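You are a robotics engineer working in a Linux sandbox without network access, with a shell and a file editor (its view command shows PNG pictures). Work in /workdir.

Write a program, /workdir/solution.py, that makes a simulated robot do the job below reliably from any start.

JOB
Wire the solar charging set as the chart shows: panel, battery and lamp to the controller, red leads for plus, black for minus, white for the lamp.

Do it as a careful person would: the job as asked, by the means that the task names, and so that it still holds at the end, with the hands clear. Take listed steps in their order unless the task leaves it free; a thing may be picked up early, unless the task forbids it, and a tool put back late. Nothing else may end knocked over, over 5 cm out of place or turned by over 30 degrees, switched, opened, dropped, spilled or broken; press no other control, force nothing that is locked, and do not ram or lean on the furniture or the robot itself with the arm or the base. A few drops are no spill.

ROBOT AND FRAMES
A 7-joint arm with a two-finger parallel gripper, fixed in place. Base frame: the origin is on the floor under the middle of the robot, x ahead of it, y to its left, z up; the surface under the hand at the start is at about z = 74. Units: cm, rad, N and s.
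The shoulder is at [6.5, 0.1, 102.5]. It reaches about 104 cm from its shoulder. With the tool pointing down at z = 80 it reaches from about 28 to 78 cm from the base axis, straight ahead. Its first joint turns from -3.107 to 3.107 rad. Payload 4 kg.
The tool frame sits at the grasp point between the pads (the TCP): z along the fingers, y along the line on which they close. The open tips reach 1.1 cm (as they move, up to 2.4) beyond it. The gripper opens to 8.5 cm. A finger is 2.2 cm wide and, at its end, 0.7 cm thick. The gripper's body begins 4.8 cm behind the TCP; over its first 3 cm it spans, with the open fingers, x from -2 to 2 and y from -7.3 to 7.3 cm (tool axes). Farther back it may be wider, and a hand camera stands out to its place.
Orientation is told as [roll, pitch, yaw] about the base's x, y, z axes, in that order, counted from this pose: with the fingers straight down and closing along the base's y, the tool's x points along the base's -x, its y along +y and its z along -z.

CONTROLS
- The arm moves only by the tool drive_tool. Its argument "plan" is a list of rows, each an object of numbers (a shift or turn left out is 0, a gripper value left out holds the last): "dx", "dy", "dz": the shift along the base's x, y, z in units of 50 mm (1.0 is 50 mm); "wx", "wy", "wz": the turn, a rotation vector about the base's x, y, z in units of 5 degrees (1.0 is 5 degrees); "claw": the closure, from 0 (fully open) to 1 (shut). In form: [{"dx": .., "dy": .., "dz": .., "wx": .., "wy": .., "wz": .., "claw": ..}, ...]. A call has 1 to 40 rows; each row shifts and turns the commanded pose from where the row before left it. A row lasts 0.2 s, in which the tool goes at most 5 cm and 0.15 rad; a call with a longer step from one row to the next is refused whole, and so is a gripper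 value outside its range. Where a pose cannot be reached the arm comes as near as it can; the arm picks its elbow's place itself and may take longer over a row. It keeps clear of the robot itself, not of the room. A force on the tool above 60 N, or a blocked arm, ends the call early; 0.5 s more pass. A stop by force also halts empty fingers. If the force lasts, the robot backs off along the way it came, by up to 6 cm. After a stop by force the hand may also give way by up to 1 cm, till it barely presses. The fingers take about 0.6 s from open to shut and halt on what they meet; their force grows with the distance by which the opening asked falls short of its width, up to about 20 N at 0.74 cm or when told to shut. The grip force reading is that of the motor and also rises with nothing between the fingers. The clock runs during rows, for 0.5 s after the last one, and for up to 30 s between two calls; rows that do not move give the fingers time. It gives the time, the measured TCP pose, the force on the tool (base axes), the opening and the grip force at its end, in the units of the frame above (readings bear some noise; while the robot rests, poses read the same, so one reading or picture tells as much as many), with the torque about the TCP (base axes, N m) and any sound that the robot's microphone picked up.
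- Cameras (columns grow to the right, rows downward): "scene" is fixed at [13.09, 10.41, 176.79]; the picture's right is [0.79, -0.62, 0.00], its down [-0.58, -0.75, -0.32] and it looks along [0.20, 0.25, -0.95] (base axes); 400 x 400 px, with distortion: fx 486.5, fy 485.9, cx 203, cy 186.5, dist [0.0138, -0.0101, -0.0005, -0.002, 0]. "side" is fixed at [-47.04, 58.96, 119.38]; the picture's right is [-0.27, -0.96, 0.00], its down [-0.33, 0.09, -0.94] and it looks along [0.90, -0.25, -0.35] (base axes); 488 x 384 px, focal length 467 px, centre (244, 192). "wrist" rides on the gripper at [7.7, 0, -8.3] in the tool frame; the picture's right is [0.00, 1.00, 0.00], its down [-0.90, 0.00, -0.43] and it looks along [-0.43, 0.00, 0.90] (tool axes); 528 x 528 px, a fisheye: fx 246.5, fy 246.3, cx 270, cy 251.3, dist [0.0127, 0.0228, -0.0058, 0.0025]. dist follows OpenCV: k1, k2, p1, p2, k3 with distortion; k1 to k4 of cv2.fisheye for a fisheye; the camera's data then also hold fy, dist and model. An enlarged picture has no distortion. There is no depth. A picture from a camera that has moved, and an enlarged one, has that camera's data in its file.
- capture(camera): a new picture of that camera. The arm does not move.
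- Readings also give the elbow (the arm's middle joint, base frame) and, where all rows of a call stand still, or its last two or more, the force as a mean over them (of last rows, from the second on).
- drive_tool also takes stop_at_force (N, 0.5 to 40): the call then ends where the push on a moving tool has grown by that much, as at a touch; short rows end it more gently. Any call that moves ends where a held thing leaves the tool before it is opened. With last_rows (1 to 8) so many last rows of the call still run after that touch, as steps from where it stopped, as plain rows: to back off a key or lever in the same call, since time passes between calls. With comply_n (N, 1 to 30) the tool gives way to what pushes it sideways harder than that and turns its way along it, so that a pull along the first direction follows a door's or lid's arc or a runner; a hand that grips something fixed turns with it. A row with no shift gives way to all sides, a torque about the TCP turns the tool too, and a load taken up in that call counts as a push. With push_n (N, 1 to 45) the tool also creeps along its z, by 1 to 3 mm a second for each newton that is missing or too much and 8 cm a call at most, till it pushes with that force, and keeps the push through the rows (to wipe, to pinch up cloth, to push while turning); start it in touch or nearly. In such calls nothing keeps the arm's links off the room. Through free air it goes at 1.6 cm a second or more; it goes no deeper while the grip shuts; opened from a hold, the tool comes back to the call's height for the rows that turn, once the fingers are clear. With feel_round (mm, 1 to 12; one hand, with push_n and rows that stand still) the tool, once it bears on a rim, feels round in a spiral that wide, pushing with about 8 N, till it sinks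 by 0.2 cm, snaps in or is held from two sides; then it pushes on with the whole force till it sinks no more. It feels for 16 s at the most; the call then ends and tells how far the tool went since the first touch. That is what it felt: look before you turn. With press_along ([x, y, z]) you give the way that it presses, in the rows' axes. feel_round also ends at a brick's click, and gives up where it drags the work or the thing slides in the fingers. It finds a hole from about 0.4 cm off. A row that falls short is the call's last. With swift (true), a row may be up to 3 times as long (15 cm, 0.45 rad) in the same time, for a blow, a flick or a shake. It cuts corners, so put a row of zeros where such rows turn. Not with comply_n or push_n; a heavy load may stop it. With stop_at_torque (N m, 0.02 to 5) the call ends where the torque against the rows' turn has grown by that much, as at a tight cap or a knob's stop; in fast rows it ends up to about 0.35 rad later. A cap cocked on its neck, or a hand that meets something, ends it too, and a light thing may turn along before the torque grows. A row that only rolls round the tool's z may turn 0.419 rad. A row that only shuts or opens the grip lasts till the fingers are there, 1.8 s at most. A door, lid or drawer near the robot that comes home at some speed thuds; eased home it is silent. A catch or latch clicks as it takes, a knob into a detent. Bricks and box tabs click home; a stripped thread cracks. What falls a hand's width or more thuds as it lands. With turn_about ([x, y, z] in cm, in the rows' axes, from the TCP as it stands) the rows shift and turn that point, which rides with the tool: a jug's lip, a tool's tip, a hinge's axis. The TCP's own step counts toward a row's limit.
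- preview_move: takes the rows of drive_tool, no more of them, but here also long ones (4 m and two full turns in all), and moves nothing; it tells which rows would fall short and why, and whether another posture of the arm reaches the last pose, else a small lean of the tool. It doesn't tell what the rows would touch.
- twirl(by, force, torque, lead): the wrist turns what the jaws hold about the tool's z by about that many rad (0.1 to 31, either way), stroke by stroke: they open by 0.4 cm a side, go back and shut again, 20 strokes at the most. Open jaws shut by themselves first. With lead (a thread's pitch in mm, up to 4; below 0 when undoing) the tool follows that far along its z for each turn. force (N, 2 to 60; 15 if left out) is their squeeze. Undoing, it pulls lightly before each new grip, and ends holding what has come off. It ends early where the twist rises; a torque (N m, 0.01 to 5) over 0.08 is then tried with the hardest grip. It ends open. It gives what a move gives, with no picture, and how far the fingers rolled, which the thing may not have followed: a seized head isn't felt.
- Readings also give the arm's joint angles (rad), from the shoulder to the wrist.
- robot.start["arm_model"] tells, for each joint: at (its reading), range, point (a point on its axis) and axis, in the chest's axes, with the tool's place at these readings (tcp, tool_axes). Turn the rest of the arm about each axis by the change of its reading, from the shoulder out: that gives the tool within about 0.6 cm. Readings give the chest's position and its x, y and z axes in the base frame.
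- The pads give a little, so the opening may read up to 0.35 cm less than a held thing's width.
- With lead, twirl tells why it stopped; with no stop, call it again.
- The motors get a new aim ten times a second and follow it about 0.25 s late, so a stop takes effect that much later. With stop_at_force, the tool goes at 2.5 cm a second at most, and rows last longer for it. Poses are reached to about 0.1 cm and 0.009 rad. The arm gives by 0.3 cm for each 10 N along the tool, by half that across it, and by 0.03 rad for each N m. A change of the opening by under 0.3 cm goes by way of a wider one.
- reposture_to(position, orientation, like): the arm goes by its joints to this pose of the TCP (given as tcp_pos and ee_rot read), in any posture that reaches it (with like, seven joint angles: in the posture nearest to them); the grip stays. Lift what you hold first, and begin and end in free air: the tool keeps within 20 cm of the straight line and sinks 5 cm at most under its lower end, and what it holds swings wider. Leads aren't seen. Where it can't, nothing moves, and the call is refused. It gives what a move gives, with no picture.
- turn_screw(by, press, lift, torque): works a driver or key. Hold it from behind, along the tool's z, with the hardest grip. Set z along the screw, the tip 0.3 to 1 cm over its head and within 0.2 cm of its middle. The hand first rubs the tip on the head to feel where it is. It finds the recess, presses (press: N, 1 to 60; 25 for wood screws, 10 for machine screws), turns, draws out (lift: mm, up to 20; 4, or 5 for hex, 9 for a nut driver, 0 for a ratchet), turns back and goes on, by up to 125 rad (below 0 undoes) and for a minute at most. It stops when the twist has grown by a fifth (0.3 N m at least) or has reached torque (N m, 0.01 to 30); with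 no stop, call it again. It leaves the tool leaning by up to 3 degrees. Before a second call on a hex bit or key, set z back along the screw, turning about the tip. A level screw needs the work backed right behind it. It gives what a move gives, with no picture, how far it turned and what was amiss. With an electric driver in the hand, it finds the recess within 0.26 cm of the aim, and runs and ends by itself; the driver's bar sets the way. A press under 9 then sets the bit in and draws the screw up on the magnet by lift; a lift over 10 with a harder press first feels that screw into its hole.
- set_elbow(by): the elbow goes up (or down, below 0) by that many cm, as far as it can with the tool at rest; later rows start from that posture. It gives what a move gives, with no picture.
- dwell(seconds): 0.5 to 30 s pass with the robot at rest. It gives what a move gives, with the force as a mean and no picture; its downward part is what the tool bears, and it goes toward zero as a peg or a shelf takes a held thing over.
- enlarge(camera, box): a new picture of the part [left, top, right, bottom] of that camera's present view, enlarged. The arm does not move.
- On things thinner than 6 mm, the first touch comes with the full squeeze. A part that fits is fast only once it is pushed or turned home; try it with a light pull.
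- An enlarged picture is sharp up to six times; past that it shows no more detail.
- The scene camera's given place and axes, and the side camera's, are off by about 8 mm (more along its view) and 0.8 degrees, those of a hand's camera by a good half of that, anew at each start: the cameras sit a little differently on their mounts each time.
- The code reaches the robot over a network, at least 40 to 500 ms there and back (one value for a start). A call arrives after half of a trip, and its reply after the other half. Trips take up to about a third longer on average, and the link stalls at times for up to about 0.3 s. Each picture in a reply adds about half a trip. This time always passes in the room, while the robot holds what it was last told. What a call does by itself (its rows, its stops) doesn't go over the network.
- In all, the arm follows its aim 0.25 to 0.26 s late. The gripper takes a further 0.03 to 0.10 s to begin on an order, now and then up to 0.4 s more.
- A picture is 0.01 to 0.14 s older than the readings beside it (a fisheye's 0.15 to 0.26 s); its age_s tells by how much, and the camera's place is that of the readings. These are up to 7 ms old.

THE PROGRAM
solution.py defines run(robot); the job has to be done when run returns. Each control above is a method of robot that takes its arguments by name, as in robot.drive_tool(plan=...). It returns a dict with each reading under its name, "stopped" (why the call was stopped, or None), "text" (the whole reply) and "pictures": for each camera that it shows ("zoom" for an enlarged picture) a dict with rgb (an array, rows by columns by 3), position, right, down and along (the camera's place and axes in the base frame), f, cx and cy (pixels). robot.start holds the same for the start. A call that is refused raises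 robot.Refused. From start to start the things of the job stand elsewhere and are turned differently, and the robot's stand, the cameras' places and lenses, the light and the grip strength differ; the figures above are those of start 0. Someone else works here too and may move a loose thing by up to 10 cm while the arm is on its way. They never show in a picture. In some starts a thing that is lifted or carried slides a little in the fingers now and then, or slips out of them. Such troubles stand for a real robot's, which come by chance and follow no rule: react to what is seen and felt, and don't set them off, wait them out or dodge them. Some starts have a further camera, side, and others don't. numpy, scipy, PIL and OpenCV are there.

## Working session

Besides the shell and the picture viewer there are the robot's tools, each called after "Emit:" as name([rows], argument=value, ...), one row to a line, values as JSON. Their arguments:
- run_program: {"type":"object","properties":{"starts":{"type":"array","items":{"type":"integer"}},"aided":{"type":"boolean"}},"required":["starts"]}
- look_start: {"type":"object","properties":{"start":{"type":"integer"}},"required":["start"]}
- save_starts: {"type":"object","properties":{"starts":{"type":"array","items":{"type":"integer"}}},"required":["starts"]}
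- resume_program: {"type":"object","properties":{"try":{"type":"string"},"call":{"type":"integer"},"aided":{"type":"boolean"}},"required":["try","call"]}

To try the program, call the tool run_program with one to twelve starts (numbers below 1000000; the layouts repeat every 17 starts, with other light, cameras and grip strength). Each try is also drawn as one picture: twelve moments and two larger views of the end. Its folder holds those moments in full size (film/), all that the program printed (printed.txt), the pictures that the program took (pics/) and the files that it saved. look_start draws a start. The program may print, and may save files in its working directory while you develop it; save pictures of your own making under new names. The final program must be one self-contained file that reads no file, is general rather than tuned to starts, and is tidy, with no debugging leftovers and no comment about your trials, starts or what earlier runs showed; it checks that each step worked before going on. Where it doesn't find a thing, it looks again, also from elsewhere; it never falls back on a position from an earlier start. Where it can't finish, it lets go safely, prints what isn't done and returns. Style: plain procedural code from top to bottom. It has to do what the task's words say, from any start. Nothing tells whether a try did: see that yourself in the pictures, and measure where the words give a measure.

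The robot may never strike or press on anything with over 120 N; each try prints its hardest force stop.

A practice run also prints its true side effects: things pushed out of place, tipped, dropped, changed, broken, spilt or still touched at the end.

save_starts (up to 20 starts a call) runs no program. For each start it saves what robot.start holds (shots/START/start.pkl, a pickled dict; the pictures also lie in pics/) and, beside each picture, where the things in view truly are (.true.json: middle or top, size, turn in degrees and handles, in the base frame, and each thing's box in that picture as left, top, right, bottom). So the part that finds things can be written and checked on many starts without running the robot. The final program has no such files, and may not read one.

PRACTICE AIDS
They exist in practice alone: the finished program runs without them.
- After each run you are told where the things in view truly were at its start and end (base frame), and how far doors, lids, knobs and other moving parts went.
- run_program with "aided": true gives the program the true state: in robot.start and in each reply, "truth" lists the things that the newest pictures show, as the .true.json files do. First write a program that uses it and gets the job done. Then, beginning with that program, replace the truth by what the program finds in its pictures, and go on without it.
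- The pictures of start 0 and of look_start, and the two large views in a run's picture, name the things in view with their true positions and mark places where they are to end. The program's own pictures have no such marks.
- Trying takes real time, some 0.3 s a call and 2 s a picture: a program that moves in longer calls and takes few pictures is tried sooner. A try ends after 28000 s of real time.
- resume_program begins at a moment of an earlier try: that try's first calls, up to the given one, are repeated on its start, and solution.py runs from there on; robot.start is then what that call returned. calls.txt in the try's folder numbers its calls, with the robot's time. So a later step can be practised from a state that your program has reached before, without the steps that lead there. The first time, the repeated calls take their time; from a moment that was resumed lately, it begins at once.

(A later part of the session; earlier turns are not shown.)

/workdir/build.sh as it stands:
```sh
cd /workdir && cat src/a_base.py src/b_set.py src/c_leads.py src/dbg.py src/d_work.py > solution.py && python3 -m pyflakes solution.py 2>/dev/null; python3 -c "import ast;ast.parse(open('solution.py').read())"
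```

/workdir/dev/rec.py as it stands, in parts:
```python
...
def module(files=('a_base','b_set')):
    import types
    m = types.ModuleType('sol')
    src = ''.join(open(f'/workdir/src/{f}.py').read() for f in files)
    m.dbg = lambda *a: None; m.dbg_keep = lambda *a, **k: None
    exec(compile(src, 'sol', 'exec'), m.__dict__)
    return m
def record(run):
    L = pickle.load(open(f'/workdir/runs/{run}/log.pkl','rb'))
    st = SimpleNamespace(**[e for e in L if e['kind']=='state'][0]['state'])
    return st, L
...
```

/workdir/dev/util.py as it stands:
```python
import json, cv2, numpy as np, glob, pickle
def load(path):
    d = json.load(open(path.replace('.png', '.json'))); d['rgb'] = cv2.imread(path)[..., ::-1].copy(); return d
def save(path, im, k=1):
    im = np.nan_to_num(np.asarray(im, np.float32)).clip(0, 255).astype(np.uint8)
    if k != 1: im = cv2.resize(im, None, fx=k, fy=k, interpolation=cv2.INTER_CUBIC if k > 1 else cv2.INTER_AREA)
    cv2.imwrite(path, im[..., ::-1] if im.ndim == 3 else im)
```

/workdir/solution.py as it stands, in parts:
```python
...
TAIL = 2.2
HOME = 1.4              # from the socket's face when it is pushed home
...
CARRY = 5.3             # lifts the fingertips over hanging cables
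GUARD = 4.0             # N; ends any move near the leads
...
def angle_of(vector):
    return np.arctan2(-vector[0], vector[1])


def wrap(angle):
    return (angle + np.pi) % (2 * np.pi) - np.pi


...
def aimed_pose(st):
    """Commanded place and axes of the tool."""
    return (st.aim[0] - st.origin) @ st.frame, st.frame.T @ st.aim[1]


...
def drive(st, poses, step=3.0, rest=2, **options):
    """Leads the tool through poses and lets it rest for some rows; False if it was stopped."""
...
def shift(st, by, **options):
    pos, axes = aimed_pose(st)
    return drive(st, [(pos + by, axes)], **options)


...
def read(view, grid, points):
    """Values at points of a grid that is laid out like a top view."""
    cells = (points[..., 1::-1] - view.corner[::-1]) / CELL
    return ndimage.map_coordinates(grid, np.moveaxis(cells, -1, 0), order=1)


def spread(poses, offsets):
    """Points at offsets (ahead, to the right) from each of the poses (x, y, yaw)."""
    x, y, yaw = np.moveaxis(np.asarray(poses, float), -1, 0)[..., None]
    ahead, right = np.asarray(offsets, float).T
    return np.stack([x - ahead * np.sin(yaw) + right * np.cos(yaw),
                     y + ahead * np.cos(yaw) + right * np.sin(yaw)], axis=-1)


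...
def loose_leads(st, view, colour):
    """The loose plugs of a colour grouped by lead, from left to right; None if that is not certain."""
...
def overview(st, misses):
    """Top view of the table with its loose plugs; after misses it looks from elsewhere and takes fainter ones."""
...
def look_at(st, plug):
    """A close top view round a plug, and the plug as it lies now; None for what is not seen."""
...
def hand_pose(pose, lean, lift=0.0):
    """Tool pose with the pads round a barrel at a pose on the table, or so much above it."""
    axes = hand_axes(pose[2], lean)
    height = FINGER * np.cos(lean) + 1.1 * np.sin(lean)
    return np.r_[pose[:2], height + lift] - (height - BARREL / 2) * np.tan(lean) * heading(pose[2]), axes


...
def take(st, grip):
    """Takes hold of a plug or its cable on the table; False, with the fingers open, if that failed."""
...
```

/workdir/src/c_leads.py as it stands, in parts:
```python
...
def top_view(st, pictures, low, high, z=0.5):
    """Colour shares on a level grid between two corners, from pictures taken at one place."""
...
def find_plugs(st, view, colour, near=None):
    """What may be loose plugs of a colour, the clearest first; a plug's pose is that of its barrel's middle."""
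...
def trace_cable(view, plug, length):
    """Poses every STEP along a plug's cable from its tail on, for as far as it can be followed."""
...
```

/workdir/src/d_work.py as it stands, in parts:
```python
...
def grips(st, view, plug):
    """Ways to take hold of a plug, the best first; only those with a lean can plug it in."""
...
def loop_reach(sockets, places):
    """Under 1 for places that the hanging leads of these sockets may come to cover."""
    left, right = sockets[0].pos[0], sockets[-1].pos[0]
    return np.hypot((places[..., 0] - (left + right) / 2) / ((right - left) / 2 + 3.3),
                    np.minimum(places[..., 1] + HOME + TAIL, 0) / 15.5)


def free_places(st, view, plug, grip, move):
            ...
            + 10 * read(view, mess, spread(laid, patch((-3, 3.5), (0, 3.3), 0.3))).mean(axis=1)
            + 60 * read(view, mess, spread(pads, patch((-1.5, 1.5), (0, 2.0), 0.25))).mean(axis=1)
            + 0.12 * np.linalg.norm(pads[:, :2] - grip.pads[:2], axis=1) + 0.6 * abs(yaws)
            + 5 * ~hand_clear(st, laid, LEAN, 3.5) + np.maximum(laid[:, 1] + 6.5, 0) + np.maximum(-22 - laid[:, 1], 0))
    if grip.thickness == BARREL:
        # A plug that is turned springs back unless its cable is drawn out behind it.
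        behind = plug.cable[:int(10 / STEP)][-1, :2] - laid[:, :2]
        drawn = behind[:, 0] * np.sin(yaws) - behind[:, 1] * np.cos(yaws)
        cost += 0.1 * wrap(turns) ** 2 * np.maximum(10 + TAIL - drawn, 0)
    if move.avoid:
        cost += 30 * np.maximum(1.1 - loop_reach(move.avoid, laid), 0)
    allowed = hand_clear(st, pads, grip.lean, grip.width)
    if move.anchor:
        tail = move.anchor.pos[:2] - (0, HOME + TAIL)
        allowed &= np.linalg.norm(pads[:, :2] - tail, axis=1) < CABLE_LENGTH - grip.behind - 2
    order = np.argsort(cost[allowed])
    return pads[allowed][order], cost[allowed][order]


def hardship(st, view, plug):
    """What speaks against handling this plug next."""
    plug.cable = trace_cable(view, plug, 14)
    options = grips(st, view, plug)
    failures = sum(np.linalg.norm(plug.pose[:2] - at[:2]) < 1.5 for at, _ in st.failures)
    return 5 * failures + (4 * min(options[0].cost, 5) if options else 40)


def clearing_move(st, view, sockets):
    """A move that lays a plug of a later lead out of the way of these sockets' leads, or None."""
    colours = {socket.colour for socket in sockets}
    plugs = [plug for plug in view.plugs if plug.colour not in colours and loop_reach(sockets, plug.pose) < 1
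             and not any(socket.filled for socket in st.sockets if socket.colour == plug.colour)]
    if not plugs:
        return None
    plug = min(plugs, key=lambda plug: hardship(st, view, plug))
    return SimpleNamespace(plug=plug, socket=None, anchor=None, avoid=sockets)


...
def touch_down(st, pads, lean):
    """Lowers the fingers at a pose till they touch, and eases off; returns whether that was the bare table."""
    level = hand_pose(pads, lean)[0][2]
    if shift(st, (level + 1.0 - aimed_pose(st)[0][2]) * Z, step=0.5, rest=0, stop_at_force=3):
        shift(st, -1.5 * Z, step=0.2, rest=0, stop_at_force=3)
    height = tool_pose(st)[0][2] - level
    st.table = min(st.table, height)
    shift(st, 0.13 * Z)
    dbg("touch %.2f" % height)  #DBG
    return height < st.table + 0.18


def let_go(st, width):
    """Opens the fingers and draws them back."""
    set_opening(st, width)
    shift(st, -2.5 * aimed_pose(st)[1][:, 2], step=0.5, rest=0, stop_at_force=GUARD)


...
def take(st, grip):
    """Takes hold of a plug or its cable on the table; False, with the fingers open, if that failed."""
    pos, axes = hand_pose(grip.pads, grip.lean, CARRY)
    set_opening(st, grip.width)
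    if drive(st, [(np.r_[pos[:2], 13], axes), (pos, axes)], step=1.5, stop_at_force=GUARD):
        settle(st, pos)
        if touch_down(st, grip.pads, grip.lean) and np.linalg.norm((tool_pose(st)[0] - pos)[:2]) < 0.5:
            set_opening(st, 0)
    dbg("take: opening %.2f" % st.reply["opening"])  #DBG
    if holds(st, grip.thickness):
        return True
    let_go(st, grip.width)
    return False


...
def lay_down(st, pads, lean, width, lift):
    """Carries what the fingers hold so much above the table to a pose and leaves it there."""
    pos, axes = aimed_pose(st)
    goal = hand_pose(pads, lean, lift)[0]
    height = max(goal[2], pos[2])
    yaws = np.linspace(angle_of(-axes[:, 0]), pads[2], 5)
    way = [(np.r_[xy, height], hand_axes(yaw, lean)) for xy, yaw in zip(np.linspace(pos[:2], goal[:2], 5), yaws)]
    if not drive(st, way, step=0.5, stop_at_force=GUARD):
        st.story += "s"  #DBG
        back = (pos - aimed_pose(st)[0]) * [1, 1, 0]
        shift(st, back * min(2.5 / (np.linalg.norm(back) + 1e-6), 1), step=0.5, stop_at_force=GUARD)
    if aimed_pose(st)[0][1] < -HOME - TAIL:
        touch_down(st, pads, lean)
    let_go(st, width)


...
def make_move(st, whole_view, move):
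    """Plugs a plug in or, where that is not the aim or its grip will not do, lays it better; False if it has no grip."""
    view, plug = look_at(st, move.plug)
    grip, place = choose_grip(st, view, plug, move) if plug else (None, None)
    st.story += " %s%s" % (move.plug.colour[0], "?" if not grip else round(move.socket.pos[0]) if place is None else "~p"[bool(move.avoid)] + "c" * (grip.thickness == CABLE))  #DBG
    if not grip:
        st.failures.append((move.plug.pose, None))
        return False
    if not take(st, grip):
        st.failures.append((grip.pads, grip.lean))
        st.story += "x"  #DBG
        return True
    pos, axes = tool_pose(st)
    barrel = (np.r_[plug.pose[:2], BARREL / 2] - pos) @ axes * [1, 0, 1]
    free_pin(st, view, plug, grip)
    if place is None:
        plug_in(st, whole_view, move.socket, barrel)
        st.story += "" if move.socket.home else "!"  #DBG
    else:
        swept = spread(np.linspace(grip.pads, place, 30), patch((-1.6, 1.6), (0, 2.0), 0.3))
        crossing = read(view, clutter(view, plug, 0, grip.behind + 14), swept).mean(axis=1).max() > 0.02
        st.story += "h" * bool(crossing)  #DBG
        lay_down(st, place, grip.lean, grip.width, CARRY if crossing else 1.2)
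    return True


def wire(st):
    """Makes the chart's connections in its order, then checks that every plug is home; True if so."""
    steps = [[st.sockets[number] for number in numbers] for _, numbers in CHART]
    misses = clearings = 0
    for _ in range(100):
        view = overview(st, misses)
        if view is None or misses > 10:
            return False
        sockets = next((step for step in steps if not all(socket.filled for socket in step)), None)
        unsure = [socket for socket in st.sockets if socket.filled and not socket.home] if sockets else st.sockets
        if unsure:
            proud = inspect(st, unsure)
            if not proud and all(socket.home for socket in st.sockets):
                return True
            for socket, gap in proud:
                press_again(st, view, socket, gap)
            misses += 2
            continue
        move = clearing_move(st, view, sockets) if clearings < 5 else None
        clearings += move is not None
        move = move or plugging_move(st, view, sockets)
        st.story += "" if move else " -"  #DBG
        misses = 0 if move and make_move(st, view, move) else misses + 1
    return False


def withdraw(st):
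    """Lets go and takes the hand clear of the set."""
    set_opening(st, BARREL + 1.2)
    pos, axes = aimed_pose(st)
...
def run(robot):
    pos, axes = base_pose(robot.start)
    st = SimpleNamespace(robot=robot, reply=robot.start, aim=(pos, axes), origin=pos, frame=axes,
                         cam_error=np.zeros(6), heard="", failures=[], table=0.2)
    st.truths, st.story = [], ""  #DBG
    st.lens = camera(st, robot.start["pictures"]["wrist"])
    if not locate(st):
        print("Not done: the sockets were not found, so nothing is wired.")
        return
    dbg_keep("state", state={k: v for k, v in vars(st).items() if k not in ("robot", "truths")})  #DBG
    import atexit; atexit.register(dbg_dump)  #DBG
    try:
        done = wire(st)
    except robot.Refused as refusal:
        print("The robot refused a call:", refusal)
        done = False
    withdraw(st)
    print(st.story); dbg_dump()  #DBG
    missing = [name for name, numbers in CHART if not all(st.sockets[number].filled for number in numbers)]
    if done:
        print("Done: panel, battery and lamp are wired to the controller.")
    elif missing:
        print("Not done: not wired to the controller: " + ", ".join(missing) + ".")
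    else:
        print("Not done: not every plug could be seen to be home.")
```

```bash
cd /workdir/dev; cat t_two.py; cat t_plan.py; cat rec.py; python3 t_two.py 0.13 4 -30 20 -32 024_start147:4,5,6,10; grep -v "^  t=" ../runs/024_start147/dbg.txt | cut -c1-260
```

```text
from t_over import *
cell,cols,x0,x1,y1=map(float,sys.argv[1:6]); ims=[]
for a in sys.argv[6:]:
    r,idx=a.split(':'); T=tops(r,cell=cell,x0=x0,x1=x1,y1=y1)
    ims+=[T[int(i)] for i in idx.split(',')]
save('/workdir/view/a.png',grid(ims,int(cols)))
# offline: plan on recorded overviews
from rec import *
import time
S=module(('a_base','b_set','c_leads','d_work'))
S.dbg=lambda *a: print('   ',' '.join(map(str,a))[:210])
run=sys.argv[1]; st,L=record(run); st.story=''; st.failures=[]; st.truths=[None]*3
O=[e for e in L if e['kind']=='over']
S.in_posture=lambda st: True; S.travel=lambda *a: True; S.reachable=lambda *a: True; S.inspect=lambda st,s: s and print('doubt',[round(x.pos[0]) for x in s])
for i in map(int,sys.argv[2:]):
    e=O[i]; t=time.time()
    for s,f in zip(st.sockets,e['filled']): s.filled=f
    it=iter(e['pics']); S.close_picture=lambda *a: next(it)
    view=S.overview(st,0); t1=time.time()
    sockets=next([st.sockets[n] for n in ns] for _,ns in S.CHART if not all(st.sockets[n].filled for n in ns))
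    move=S.clearing_move(st,view,sockets) or S.plugging_move(st,view,sockets); t2=time.time()
    if move:
        move.plug.cable=S.trace_cable(view,move.plug,20); S.choose_grip(st,view,move.plug,move)
    print(i,'avoid' if move and move.avoid else '', '%.1f %.1f %.1f'%(t1-t,t2-t1,time.time()-t2))
import sys, pickle, glob, numpy as np, cv2
from types import SimpleNamespace
sys.path.insert(0,'/workdir'); sys.path.insert(0,'/workdir/dev')
from util import *
def module(files=('a_base','b_set')):
    import types
    m = types.ModuleType('sol')
    src = ''.join(open(f'/workdir/src/{f}.py').read() for f in files)
    m.dbg = lambda *a: None; m.dbg_keep = lambda *a, **k: None
    exec(compile(src, 'sol', 'exec'), m.__dict__)
    return m
def record(run):
    L = pickle.load(open(f'/workdir/runs/{run}/log.pkl','rb'))
    st = SimpleNamespace(**[e for e in L if e['kind']=='state'][0]['state'])
    return st, L
def true_plugs(st, truth):
    out = []
    for t in truth or []:
        if t['name'].endswith('plug'):
            p = (np.array(t['centre'])-st.origin)@st.frame
            yaw = np.radians(t['yaw']) - np.arctan2(st.frame[1,0], st.frame[0,0])
            out.append((t['name'].split()[0], p, yaw, t['tilt']))
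    return out
refused [ 2.0844308  0.62       1.8        1.6        2.45      -1.5        0.6      ]
row [([-19.7, 0.0, 4.2], 'red'), ([-16.0, 0.0, 4.2], 'black'), ([-7.5, 0.0, 4.2], 'red'), ([-3.9, 0.0, 4.2], 'black'), ([0.3, 0.0, 4.2], 'red'), ([3.9, 0.0, 4.2], 'black'), ([8.1, 0.0, 4.2], 'white'), ([16.5, 0.0, 4.3], 'red'), ([20.1, 0.0, 4.2], 'black'), ([2
survey 36 rms 0.12907352035789804 err [-0.5328 -0.3408  0.1292 -0.0082  0.0008 -0.0034] 0.0053586488957040315 -0.07233792278298132
origin [34.51 51.19 73.9 ] -45.05515471717215 
 [[-18.97 -15.36  -6.97  -3.37   0.84   4.43   8.63  17.03  20.63  30.01]
 [ -0.02  -0.02   0.01   0.01  -0.     0.04  -0.01   0.02   0.01  -0.05]
 [  4.21   4.22   4.18   4.19   4.23   4.16   4.2    4.19   4.2    4.26]]
moves ['14.3 red [-21.7 -10.3  -0.3] f1.32 >-19', '16.9 red [-15.1 -12.2  -0.3] f1.38 >-7', '19.7 black [-9.6 -5.8 -0.4] f1.24 >-15', '12.0 black [-3.4 -8.5 -0.4] f1.34 >-3']
grip [-3.27 -8.56 -0.42] f1.41 cost 0.0/0.0 behind 0.2 lean 0.3 w 2.4 at [-3.4 -8.8 -0.4] to None
touch 0.12
take: opening 1.24
push: first 0.40 gap -0.14 heard 'heard: snap'
pull: moved 0.01
moves ['13.4 red [-21.6 -10.3  -0.3] f1.31 >-19', '16.3 red [-15.1 -12.2  -0.3] f1.40 >-7', '14.0 black [-9.9 -5.3 -0. ] f1.26 >-15']
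grip [-21.55 -10.32  -0.29] f1.44 cost 0.0/0.0 behind 0.2 lean 0.3 w 2.4 at [-21.6 -10.6  -0.3] to None
touch 0.13
take: opening 1.26
push: first 0.45 gap -0.13 heard 'heard: snap'
pull: moved 0.03
moves ['8.5 red [-12.  -10.   -0.5] f1.43 >-7', '14.0 black [-10.   -5.3   0. ] f1.35 >-15']
grip [-11.95 -10.08  -0.54] f1.44 cost 0.9/0.9 behind 0.6 lean 0.3 w 1.9 at [-12.3 -10.6  -0.5] to None
touch 0.13
take: opening 1.21
push: first 0.50 gap -0.00 heard 'heard: snap'
pull: moved 0.02
moves ['14.9 black [-10.   -5.2  -0. ] f1.28 >-15']
grip [-9.87 -5.36 -0.02] f1.41 cost 0.0/0.0 behind 0.2 lean 0.3 w 2.4 at [-9.9 -5.6 -0. ] to None
touch 0.13
take: opening 1.20
push: first 0.38 gap -0.12 heard 'heard: snap'
pull: moved 0.02
grip [ 9.93 -8.26  0.27] f1.43 cost 0.0/0.8 behind 0.2 lean 0.3 w 2.4 at [10.  -8.5  0.3] to [  1.  -16.5   0. ]
touch 0.11
take: opening 1.23
touch 0.18
grip [  3.87 -12.44   0.15] f1.43 cost 0.0/0.6 behind 0.2 lean 0.3 w 2.4 at [  3.9 -12.7   0.1] to [ -3.1 -19.7   0. ]
touch 0.11
take: opening 1.27
touch 1.36
moves ['26.5 red [ 25.5 -15.7   0.4] f1.45 >1', '43.5 red [ 31.8 -12.9   0.4] f1.41 >17', '8.7 black [15.1 -6.3 -0.1] f1.43 >4', '4.8 black [22.  -6.7 -0.1] f1.41 >21']
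grip [21.83 -6.9  -0.06] f1.39 cost 0.0/0.0 behind 0.2 lean 0.3 w 2.4 at [21.8 -7.1 -0.1] to None
touch 0.11
take: opening 1.23
push: first 0.50 gap -0.06 heard 'heard: snap'
pull: moved 0.02
moves ['36.3 red [ 25.6 -15.7   0.4] f1.43 >1', '43.6 red [ 31.8 -12.9   0.4] f1.40 >17', '0.0 black [14.6 -5.8  0.1] f1.44 >4']
grip [14.59 -5.92  0.06] f1.24 cost 0.0/0.0 behind 0.2 lean 0.3 w 2.4 at [14.6 -6.2  0.1] to None
touch 0.11
take: opening 1.17
push: first 0.46 gap -0.03 heard 'heard: snap'
pull: moved 0.03
moves ['20.5 red [ 25.5 -15.7   0.4] f1.45 >1', '29.5 red [ 31.8 -13.    0.4] f1.41 >17']
grip [ 25.49 -15.72   0.42] f1.37 cost 0.0/0.0 behind 0.2 lean 0.3 w 2.4 at [ 25.6 -15.9   0.4] to None
touch 0.12
take: opening 1.25
push: first 0.50 gap -0.02 heard 'heard: snap'
pull: moved 0.02
moves ['0.0 red [ 24.8 -13.   -1.4] f1.44 >17']
grip [ 24.57 -13.06  -1.38] f1.43 cost 0.0/0.0 behind 0.2 lean 0.3 w 2.4 at [ 24.3 -13.1  -1.4] to None
touch 0.11
take: opening 1.22
push: first 0.53 gap -0.07 heard 'heard: snap'
pull: moved 0.01
moves []
moves []
moves []
inspect 1 True -0.02
moves []
moves []
moves []
moves []
inspect 1 True 0.02
moves []
moves []
moves []
moves []
inspect 1 True -0.02
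```

View /workdir/view/a.png

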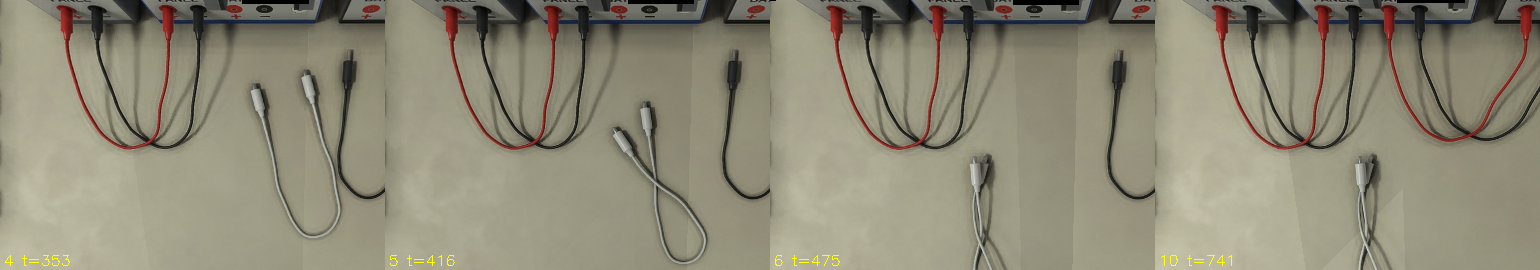

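```bash
cd /workdir/dev; cat > t_stack.py <<'EOF'
from rec import *
S=module(('a_base','b_set','c_leads','d_work'))
run=sys.argv[1]; st,L=record(run); st.story=''; st.failures=[]; st.truths=[None]*3
O=[e for e in L if e['kind']=='over']
for i in map(int,sys.argv[2:]):
    e=O[i]
    for s,f in zip(st.sockets,e['filled']): s.filled=f
    left, right = st.sockets[0].pos[0] - 11, st.sockets[-1].pos[0] + 10
    view = S.top_view(st, e['pics'], (left, -35), (right, 0))
    P=S.find_plugs(st,view,'white')
    print(i,[(np.round(p.pose,1).tolist(),round(p.fit,2)) for p in P])
    for p in P[:1]:
        p.cable=S.trace_cable(view,p,20)
        print('   ',len(p.cable),[(round(g.cost,1),g.behind,g.lean,round(g.width,1)) for g in S.grips(st,view,p)[:6]])
EOF
python3 t_stack.py 024_start147 6 10 11 12 13; grep -v "^  t=" ../runs/024_start178/dbg.txt | cut -c1-200 | tail -60; cat ../runs/024_start178/printed.txt
```

```text
6 [([-3.3, -19.6, 0.1], np.float32(0.97))]
    15 [(np.float32(0.0), 0.25, 0.26, 2.4), (np.float32(0.3), 0.6, 0.26, 2.4), (np.float32(0.4), 0.25, 0.26, 1.9), (np.float32(0.7), 0.6, 0.26, 1.9), (np.float32(1.4), 0.8, 0.0, 2.4), (np.float32(1.7), 0, 0.0, 2.4)]
10 [([-3.3, -19.6, 0.1], np.float32(0.92))]
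    15 [(np.float32(0.2), 0.25, 0.26, 2.4), (np.float32(0.3), 0.6, 0.26, 2.4), (np.float32(0.5), 0.25, 0.26, 1.9), (np.float32(0.7), 0.6, 0.26, 1.9), (np.float32(1.4), 0.8, 0.0, 2.4), (np.float32(1.8), 0.8, 0.0, 1.9)]
11 [([-3.0, -19.6, 0.1], np.float32(1.42))]
    19 [(np.float32(0.8), 0.6, 0.26, 2.4), (np.float32(1.5), 0.8, 0.0, 2.4), (np.float32(1.7), 0.6, 0.26, 1.9), (np.float32(2.0), 0.8, 0.0, 1.9), (np.float32(2.5), 0.25, 0.26, 2.4), (np.float32(4.2), 0.25, 0.26, 1.9)]
12 [([-3.8, -19.0, 0.1], np.float32(0.59))]
    14 [(np.float32(2.4), 3.7, 0.0, 1.6), (np.float32(2.6), 4.7, 0.0, 1.6), (np.float32(2.8), 3.7, 0.0, 1.1), (np.float32(3.0), 4.7, 0.0, 1.1), (np.float32(3.2), 5.7, 0.0, 1.6), (np.float32(3.5), 5.7, 0.0, 1.1)]
13 [([-3.5, -19.1, 0.1], np.float32(0.7))]
    16 [(np.float32(2.6), 3.7, 0.0, 1.6), (np.float32(3.2), 3.7, 0.0, 1.1), (np.float32(4.4), 4.7, 0.0, 1.1), (np.float32(4.6), 7.7, 0.0, 1.1), (np.float32(4.8), 4.7, 0.0, 1.6), (np.float32(5.3), 7.7, 0.0, 1.6)]
grip [ 10.44 -18.4    1.97] f1.44 cost 1.5/2.1 behind 0.0 lean 0.0 w 2.4 at [ 10.4 -18.4  -1.2] to [  8.4 -20.4  -1.7]
touch 0.06
take: opening 1.19
touch 0.13
moves ['6.1 white [ 11.  -18.9   2. ] f1.45 >7']
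grip [ 10.84 -18.86   2.03] f1.45 cost 1.5/2.1 behind 0.0 lean 0.0 w 2.4 at [ 10.8 -18.9  -1.1] to [  8.8 -20.9  -1.7]
touch 0.07
take: opening 1.23
touch 0.12
moves ['6.1 white [ 10.7 -19.8   2.1] f1.44 >7']
grip [ 10.66 -19.76   2.07] f1.43 cost 1.5/2.1 behind 0.0 lean 0.0 w 2.4 at [ 10.7 -19.8  -1.1] to [  7.7 -19.8  -1.7]
touch 0.05
take: opening 1.21
touch 0.13
moves ['6.1 white [  9.3 -19.2   2. ] f1.43 >7']
grip [  9.2  -19.16   1.98] f1.43 cost 1.5/2.1 behind 0.0 lean 0.0 w 2.4 at [  9.2 -19.2  -1.2] to [  7.2 -21.2  -1.7]
touch 0.07
take: opening 1.20
touch 0.18
moves ['6.1 white [  9.6 -20.    2.1] f1.43 >7']
grip [  9.54 -19.96   2.07] f1.42 cost 1.5/2.1 behind 0.0 lean 0.0 w 2.4 at [  9.5 -20.   -1.1] to [  6.5 -20.   -1.7]
touch 0.06
take: opening 1.20
touch 0.21
moves ['6.1 white [  8.8 -18.9   2. ] f1.44 >7']
grip [  8.78 -18.84   2.  ] f1.43 cost 1.5/2.1 behind 0.0 lean 0.0 w 2.4 at [  8.8 -18.8  -1.1] to [  6.8 -20.8  -1.7]
touch 0.07
take: opening 1.23
touch 0.16
moves ['6.1 white [  8.8 -19.8   2. ] f1.43 >7']
grip [  8.72 -19.7    2.03] f1.42 cost 1.5/2.1 behind 0.0 lean 0.0 w 2.4 at [  8.7 -19.7  -1.1] to [  5.7 -19.7  -1.7]
touch 0.05
take: opening 1.19
touch 0.14
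moves ['6.1 white [  7.9 -18.9   2. ] f1.42 >7']
grip [  7.74 -18.9    1.97] f1.42 cost 1.5/2.1 behind 0.0 lean 0.0 w 2.4 at [  7.7 -18.9  -1.2] to [  5.7 -20.9  -1.7]
touch 0.09
take: opening 1.21
touch 0.18
moves ['6.1 white [  7.9 -20.    2. ] f1.41 >7']
grip [  7.88 -19.9    2.03] f1.41 cost 1.5/2.1 behind 0.0 lean 0.0 w 2.4 at [  7.9 -19.9  -1.1] to [  5.9 -17.9  -1.7]
touch 0.05
take: opening 1.21
touch 0.19
moves ['0.4 white [  7.4 -17.3   1.9] f1.42 >7']
grip [  7.26 -17.24   1.85] f1.42 cost 0.1/0.1 behind 0.2 lean 0.3 w 2.4 at [  7.5 -17.2   1.8] to None
touch 0.06
take: opening 1.22
push: first 0.49 gap -0.05 heard 'heard: snap'
pull: moved 0.02
inspect -20 True 0.02
inspect -17 True -0.02
inspect -8 True -0.02
inspect -5 True 0.02
inspect -1 True 0.02
inspect 3 True 0.02
inspect 7 True -0.06
inspect 16 True 0.02
inspect 19 True 0.02
inspect 29 True -0.10
 b-5 r-20 r-8 b-17 wph wp r-1 b3f b~ch b19 r~ch r16 w29 w~c w~ w~ w~ w~ w~ w~ w~ w~ w~ w~ w7
Done: panel, battery and lamp are wired to the controller.
```

```bash
cd /workdir/dev; python3 - <<'EOF'
from rec import *
st,L=record('024_start178'); print(len([e for e in L if e['kind']=='over']))
EOF
python3 t_two.py 0.13 5 -12 38 -32 024_start178:9,10,11,12,13,14,15,16,17,18
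```

```text
26
```

```bash
cd /workdir/dev; python3 t_two.py 0.13 4 -12 38 -32 024_start178:11,12,13,14,15,16,17,24
```

```text
(no output)
```

View /workdir/view/a.png

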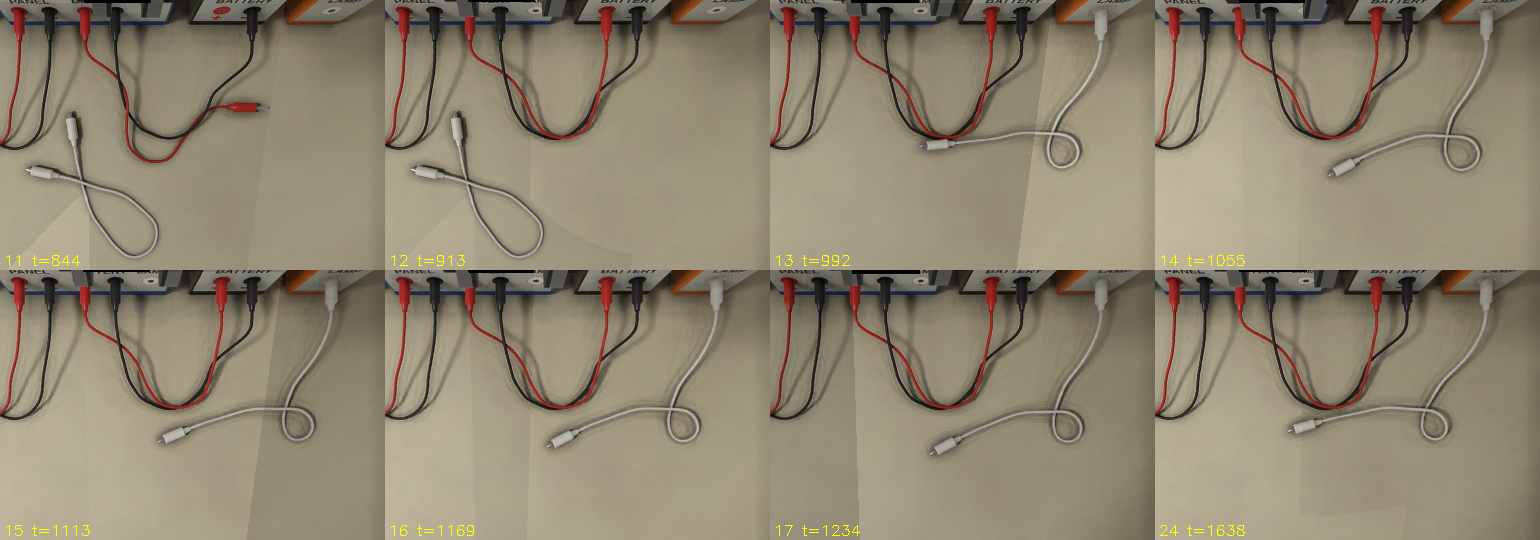

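```bash
cd /workdir; cp solution.py dev/solution_v024.py; python3 - <<'EOF'
p='src/d_work.py'; s=open(p).read()
def rep(a,b):
    global s
    assert s.count(a)==1,(s.count(a),a)
    s=s.replace(a,b)
rep('''        cost += 0.1 * wrap(turns) ** 2 * np.maximum(10 + TAIL - drawn, 0)
''','''        cost += 0.1 * wrap(turns) ** 2 * np.maximum(10 + TAIL - drawn, 0)
        cost += 3 * np.maximum(abs(angle_of(-behind.T)) - 1.4, 0)
    for earlier in st.places:
        cost += np.linalg.norm(pads[:, :2] - earlier[:2], axis=1) < 2.5
''')
rep('''    plug = min(plugs, key=lambda plug: hardship(st, view, plug))
    return SimpleNamespace(plug=plug, socket=None, anchor=None, avoid=sockets)
''','''    plug = min(plugs, key=lambda plug: hardship(st, view, plug) - 6 * loop_reach(sockets, plug.pose))
    return SimpleNamespace(plug=plug, socket=None, anchor=None, avoid=sockets)


def uncovering_move(view, sockets, turn):
    """A move that lays one of the plugs for these sockets elsewhere, as it may hide another; or None."""
    colours = {socket.colour for socket in sockets if not socket.filled}
    plugs = sorted((plug for plug in view.plugs if plug.colour in colours), key=lambda plug: plug.fit)
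    return SimpleNamespace(plug=plugs[turn % len(plugs)], socket=None, anchor=None, avoid=None) if plugs else None
''')
rep('''eases off; returns whether that was the bare table."""''','''eases off; returns how far above the bare table that was."""''')
rep('''    return height < st.table + 0.18
''','''    return height - st.table
''')
rep('''        if touch_down(st, grip.pads, grip.lean) and np''','''        if touch_down(st, grip.pads, grip.lean) < 0.18 and np''')
rep('''    """Carries what the fingers hold so much above the table to a pose and leaves it there."""
''','''    """Carries what the fingers hold so much above the table to a pose and leaves it there.

    Where the lead gets taut, or would come to lie on another plug, it is left a little short of that.
    """
''')
rep('''    if not drive(st, way, step=0.5, stop_at_force=GUARD):
        st.story += "s"  #DBG
        back = (pos - aimed_pose(st)[0]) * [1, 1, 0]
        shift(st, back * min(2.5 / (np.linalg.norm(back) + 1e-6), 1), step=0.5, stop_at_force=GUARD)
    if aimed_pose(st)[0][1] < -HOME - TAIL:
        touch_down(st, pads, lean)
    let_go(st, width)
''','''    arrived = drive(st, way, step=0.5, stop_at_force=GUARD)
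    if not arrived or touch_down(st, pads, lean) > 0.8:
        st.story += "su"[arrived]  #DBG
        if arrived:
            shift(st, 1.5 * Z, step=0.5, stop_at_force=GUARD)
        back = (pos - aimed_pose(st)[0]) * [1, 1, 0]
        shift(st, back * min(3 / (np.linalg.norm(back) + 1e-6), 1), step=0.5, stop_at_force=GUARD)
        if aimed_pose(st)[0][1] < -HOME - TAIL:
            touch_down(st, pads, lean)
    let_go(st, width)
''')
rep('''        lay_down(st, place, grip.lean, grip.width, CARRY if crossing else 1.2)
''','''        lay_down(st, place, grip.lean, grip.width, CARRY if crossing else 1.2)
        st.places.append(place)
''')
rep('''        misses = 0 if move and make_move(st, view, move) else misses + 1
''','''        misses = 0 if move and make_move(st, view, move) else misses + 1
        if not move and misses > 3:
            move = uncovering_move(view, sockets, misses - 4)
            st.story += " U"  #DBG
            if move:
                make_move(st, view, move)
''')
rep('''heard="", failures=[], table=0.2)''','''heard="", failures=[], places=[], table=0.2)''')
open(p,'w').write(s)
EOF
sh build.sh; cd dev; sed -i 's/st.failures=\[\];/st.failures=[]; st.places=[];/' t_plan.py t_stack.py
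sed -i 's/^O=\[e for e in L if e\[.kind.\]==.over.\]/&\nfor s in st.sockets: s.home=s.tested=s.blocked=False/' t_plan.py
python3 t_plan.py 024_start147 4 5; python3 t_plan.py 024_start178 4 5 14 15 20; cat ../runs/024*/printed.txt | grep -v Done
```

```text
doubt [-19, -15, -7, -3]
    grip [ 3.39 -9.9   0.27] f1.44 cost 0.0/0.4 behind 0.2 lean 0.3 w 2.4 at [  3.5 -10.1   0.3] to [ -0.5 -15.1   0. ]
4 avoid 3.5 0.8 1.9
doubt [-19, -15, -7, -3]
    grip [  3.87 -12.34   0.15] f1.45 cost 0.0/0.6 behind 0.2 lean 0.3 w 2.4 at [  3.9 -12.6   0.1] to [ -3.1 -19.6   0. ]
5 avoid 2.7 0.2 1.8
doubt [-20, -17, -8, -5]
    grip [  4.2  -12.44   0.36] f1.42 cost 0.0/0.4 behind 0.2 lean 0.3 w 2.4 at [  4.3 -12.7   0.4] to [ -2.7 -13.7   0. ]
4 avoid 3.7 0.5 1.8
doubt [-20, -17, -8, -5]
    grip [  4.24 -12.56   0.39] f1.44 cost 0.0/0.5 behind 0.2 lean 0.3 w 2.4 at [  4.3 -12.8   0.4] to [ -2.7 -13.8   0. ]
5 avoid 3.4 0.3 2.0
doubt [-20, -17, -8, -5, -1, 3, 16, 19, 29]
    moves ['6.1 white [ 12.4 -18.7   2.1] f1.45 >7']
    grip [ 12.42 -18.74   2.07] f1.45 cost 1.5/2.6 behind 0.0 lean 0.0 w 2.4 at [ 12.4 -18.7  -1.1] to [11.4 -9.7 -1.7]
14  1.7 0.3 2.3
doubt [-20, -17, -8, -5, -1, 3, 16, 19, 29]
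    moves ['6.1 white [ 10.5 -18.4   2. ] f1.45 >7']
    grip [ 10.5  -18.44   1.97] f1.45 cost 1.5/2.5 behind 0.0 lean 0.0 w 2.4 at [ 10.5 -18.4  -1.2] to [10.5 -9.4 -1.7]
15  1.8 0.3 2.3
doubt [-20, -17, -8, -5, -1, 3, 16, 19, 29]
    moves ['6.1 white [  8.8 -18.9   2. ] f1.44 >7']
    grip [  8.78 -18.9    2.  ] f1.44 cost 1.5/2.6 behind 0.0 lean 0.0 w 2.4 at [  8.8 -18.9  -1.1] to [  0.8 -11.9  -1.7]
20  1.8 0.3 2.0
 r-21 r-9 b-17 b-5f wp b19 b2 r-1 r15 w28 w7f
 b-5 r-21 r-9 b~c b-17f wph wp b3 r~ r15 r~ r-1 b19 w7 w28
 b-17 b-5 r-8 r~c r-20 wp wp b19 b3 r0 r16 w7 w29
 b-17 b-5 r-8 r-20 wp wp wp b19 b3 r0 r16 w7 w29
 wph b-4 b-16 r-20 r~ r-8 wph wph b20 b4 r~c r0 r16 w29 w8
 b-4 b-16 r-20 r~c r-8 wp b20 b3 r0 r16 w8 w29
 b-3 r-19 r-7f b-15 wph wph b21 b4 r1 r17 - - - - - - - - - - -
Not done: not wired to the controller: lamp.
 b-16 b-4 r-8 r-20 wph wp b20 b~ch b~f b4 r0 r16 w29 w~ch w8
 b-7 b-19 r-10 r-22 wph wph b17! b17 b1 r-3! r-3 r14 w27 w~ch w~ w5
 r-20! r-20 b-4 b~c r-8 - b~c b-16 wph wp b3 b20 wp r0 r~ r16 w29 w8
 b-4 r-19 r-7f b~c b-16 wph wp r0 wpc b4f b~c r17 b20 w8 w30
 b-5 r-20 r-8 b-17 wph wp r-1 b3f b~ch b19 r~ch r16 w29 w~c w~ w~ w~ w~ w~ w~ w~ w~ w~ w~ w7
```

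```bash
cd /workdir; cat > src/z_stack.py <<'EOF'


_wire = wire
def wire(st):
    view = overview(st, 0)
    k = int(abs(st.robot.start["tcp_pos"][0]) * 100 + abs(st.robot.start["tcp_pos"][1]) * 100) % 4
    colour = ("white", "white", "black", "red")[k]
    a, b = loose_leads(st, view, colour)[0]
    if abs(a.pose[2]) > 1.2 or abs(b.pose[2]) > 1.2:
        return _wire(st)
    v, a = look_at(st, a)
    g = grips(st, v, a)[0]
    if take(st, g):
        pads = np.r_[spread(b.pose, [(-g.behind, 0.15)])[0], b.pose[2]]
        shift(st, 3 * Z, step=0.5)
        drive(st, [hand_pose(pads, g.lean, 3.0)], step=0.5, stop_at_force=GUARD)
        h = touch_down(st, pads, g.lean)
        let_go(st, g.width)
        st.story += " STACK-%s-%.1f" % (colour, h)
    return _wire(st)
EOF
sh build.sh; cat src/z_stack.py >> solution.py; python3 -m pyflakes solution.py
```

```text
python3.13: No module named pyflakes
```

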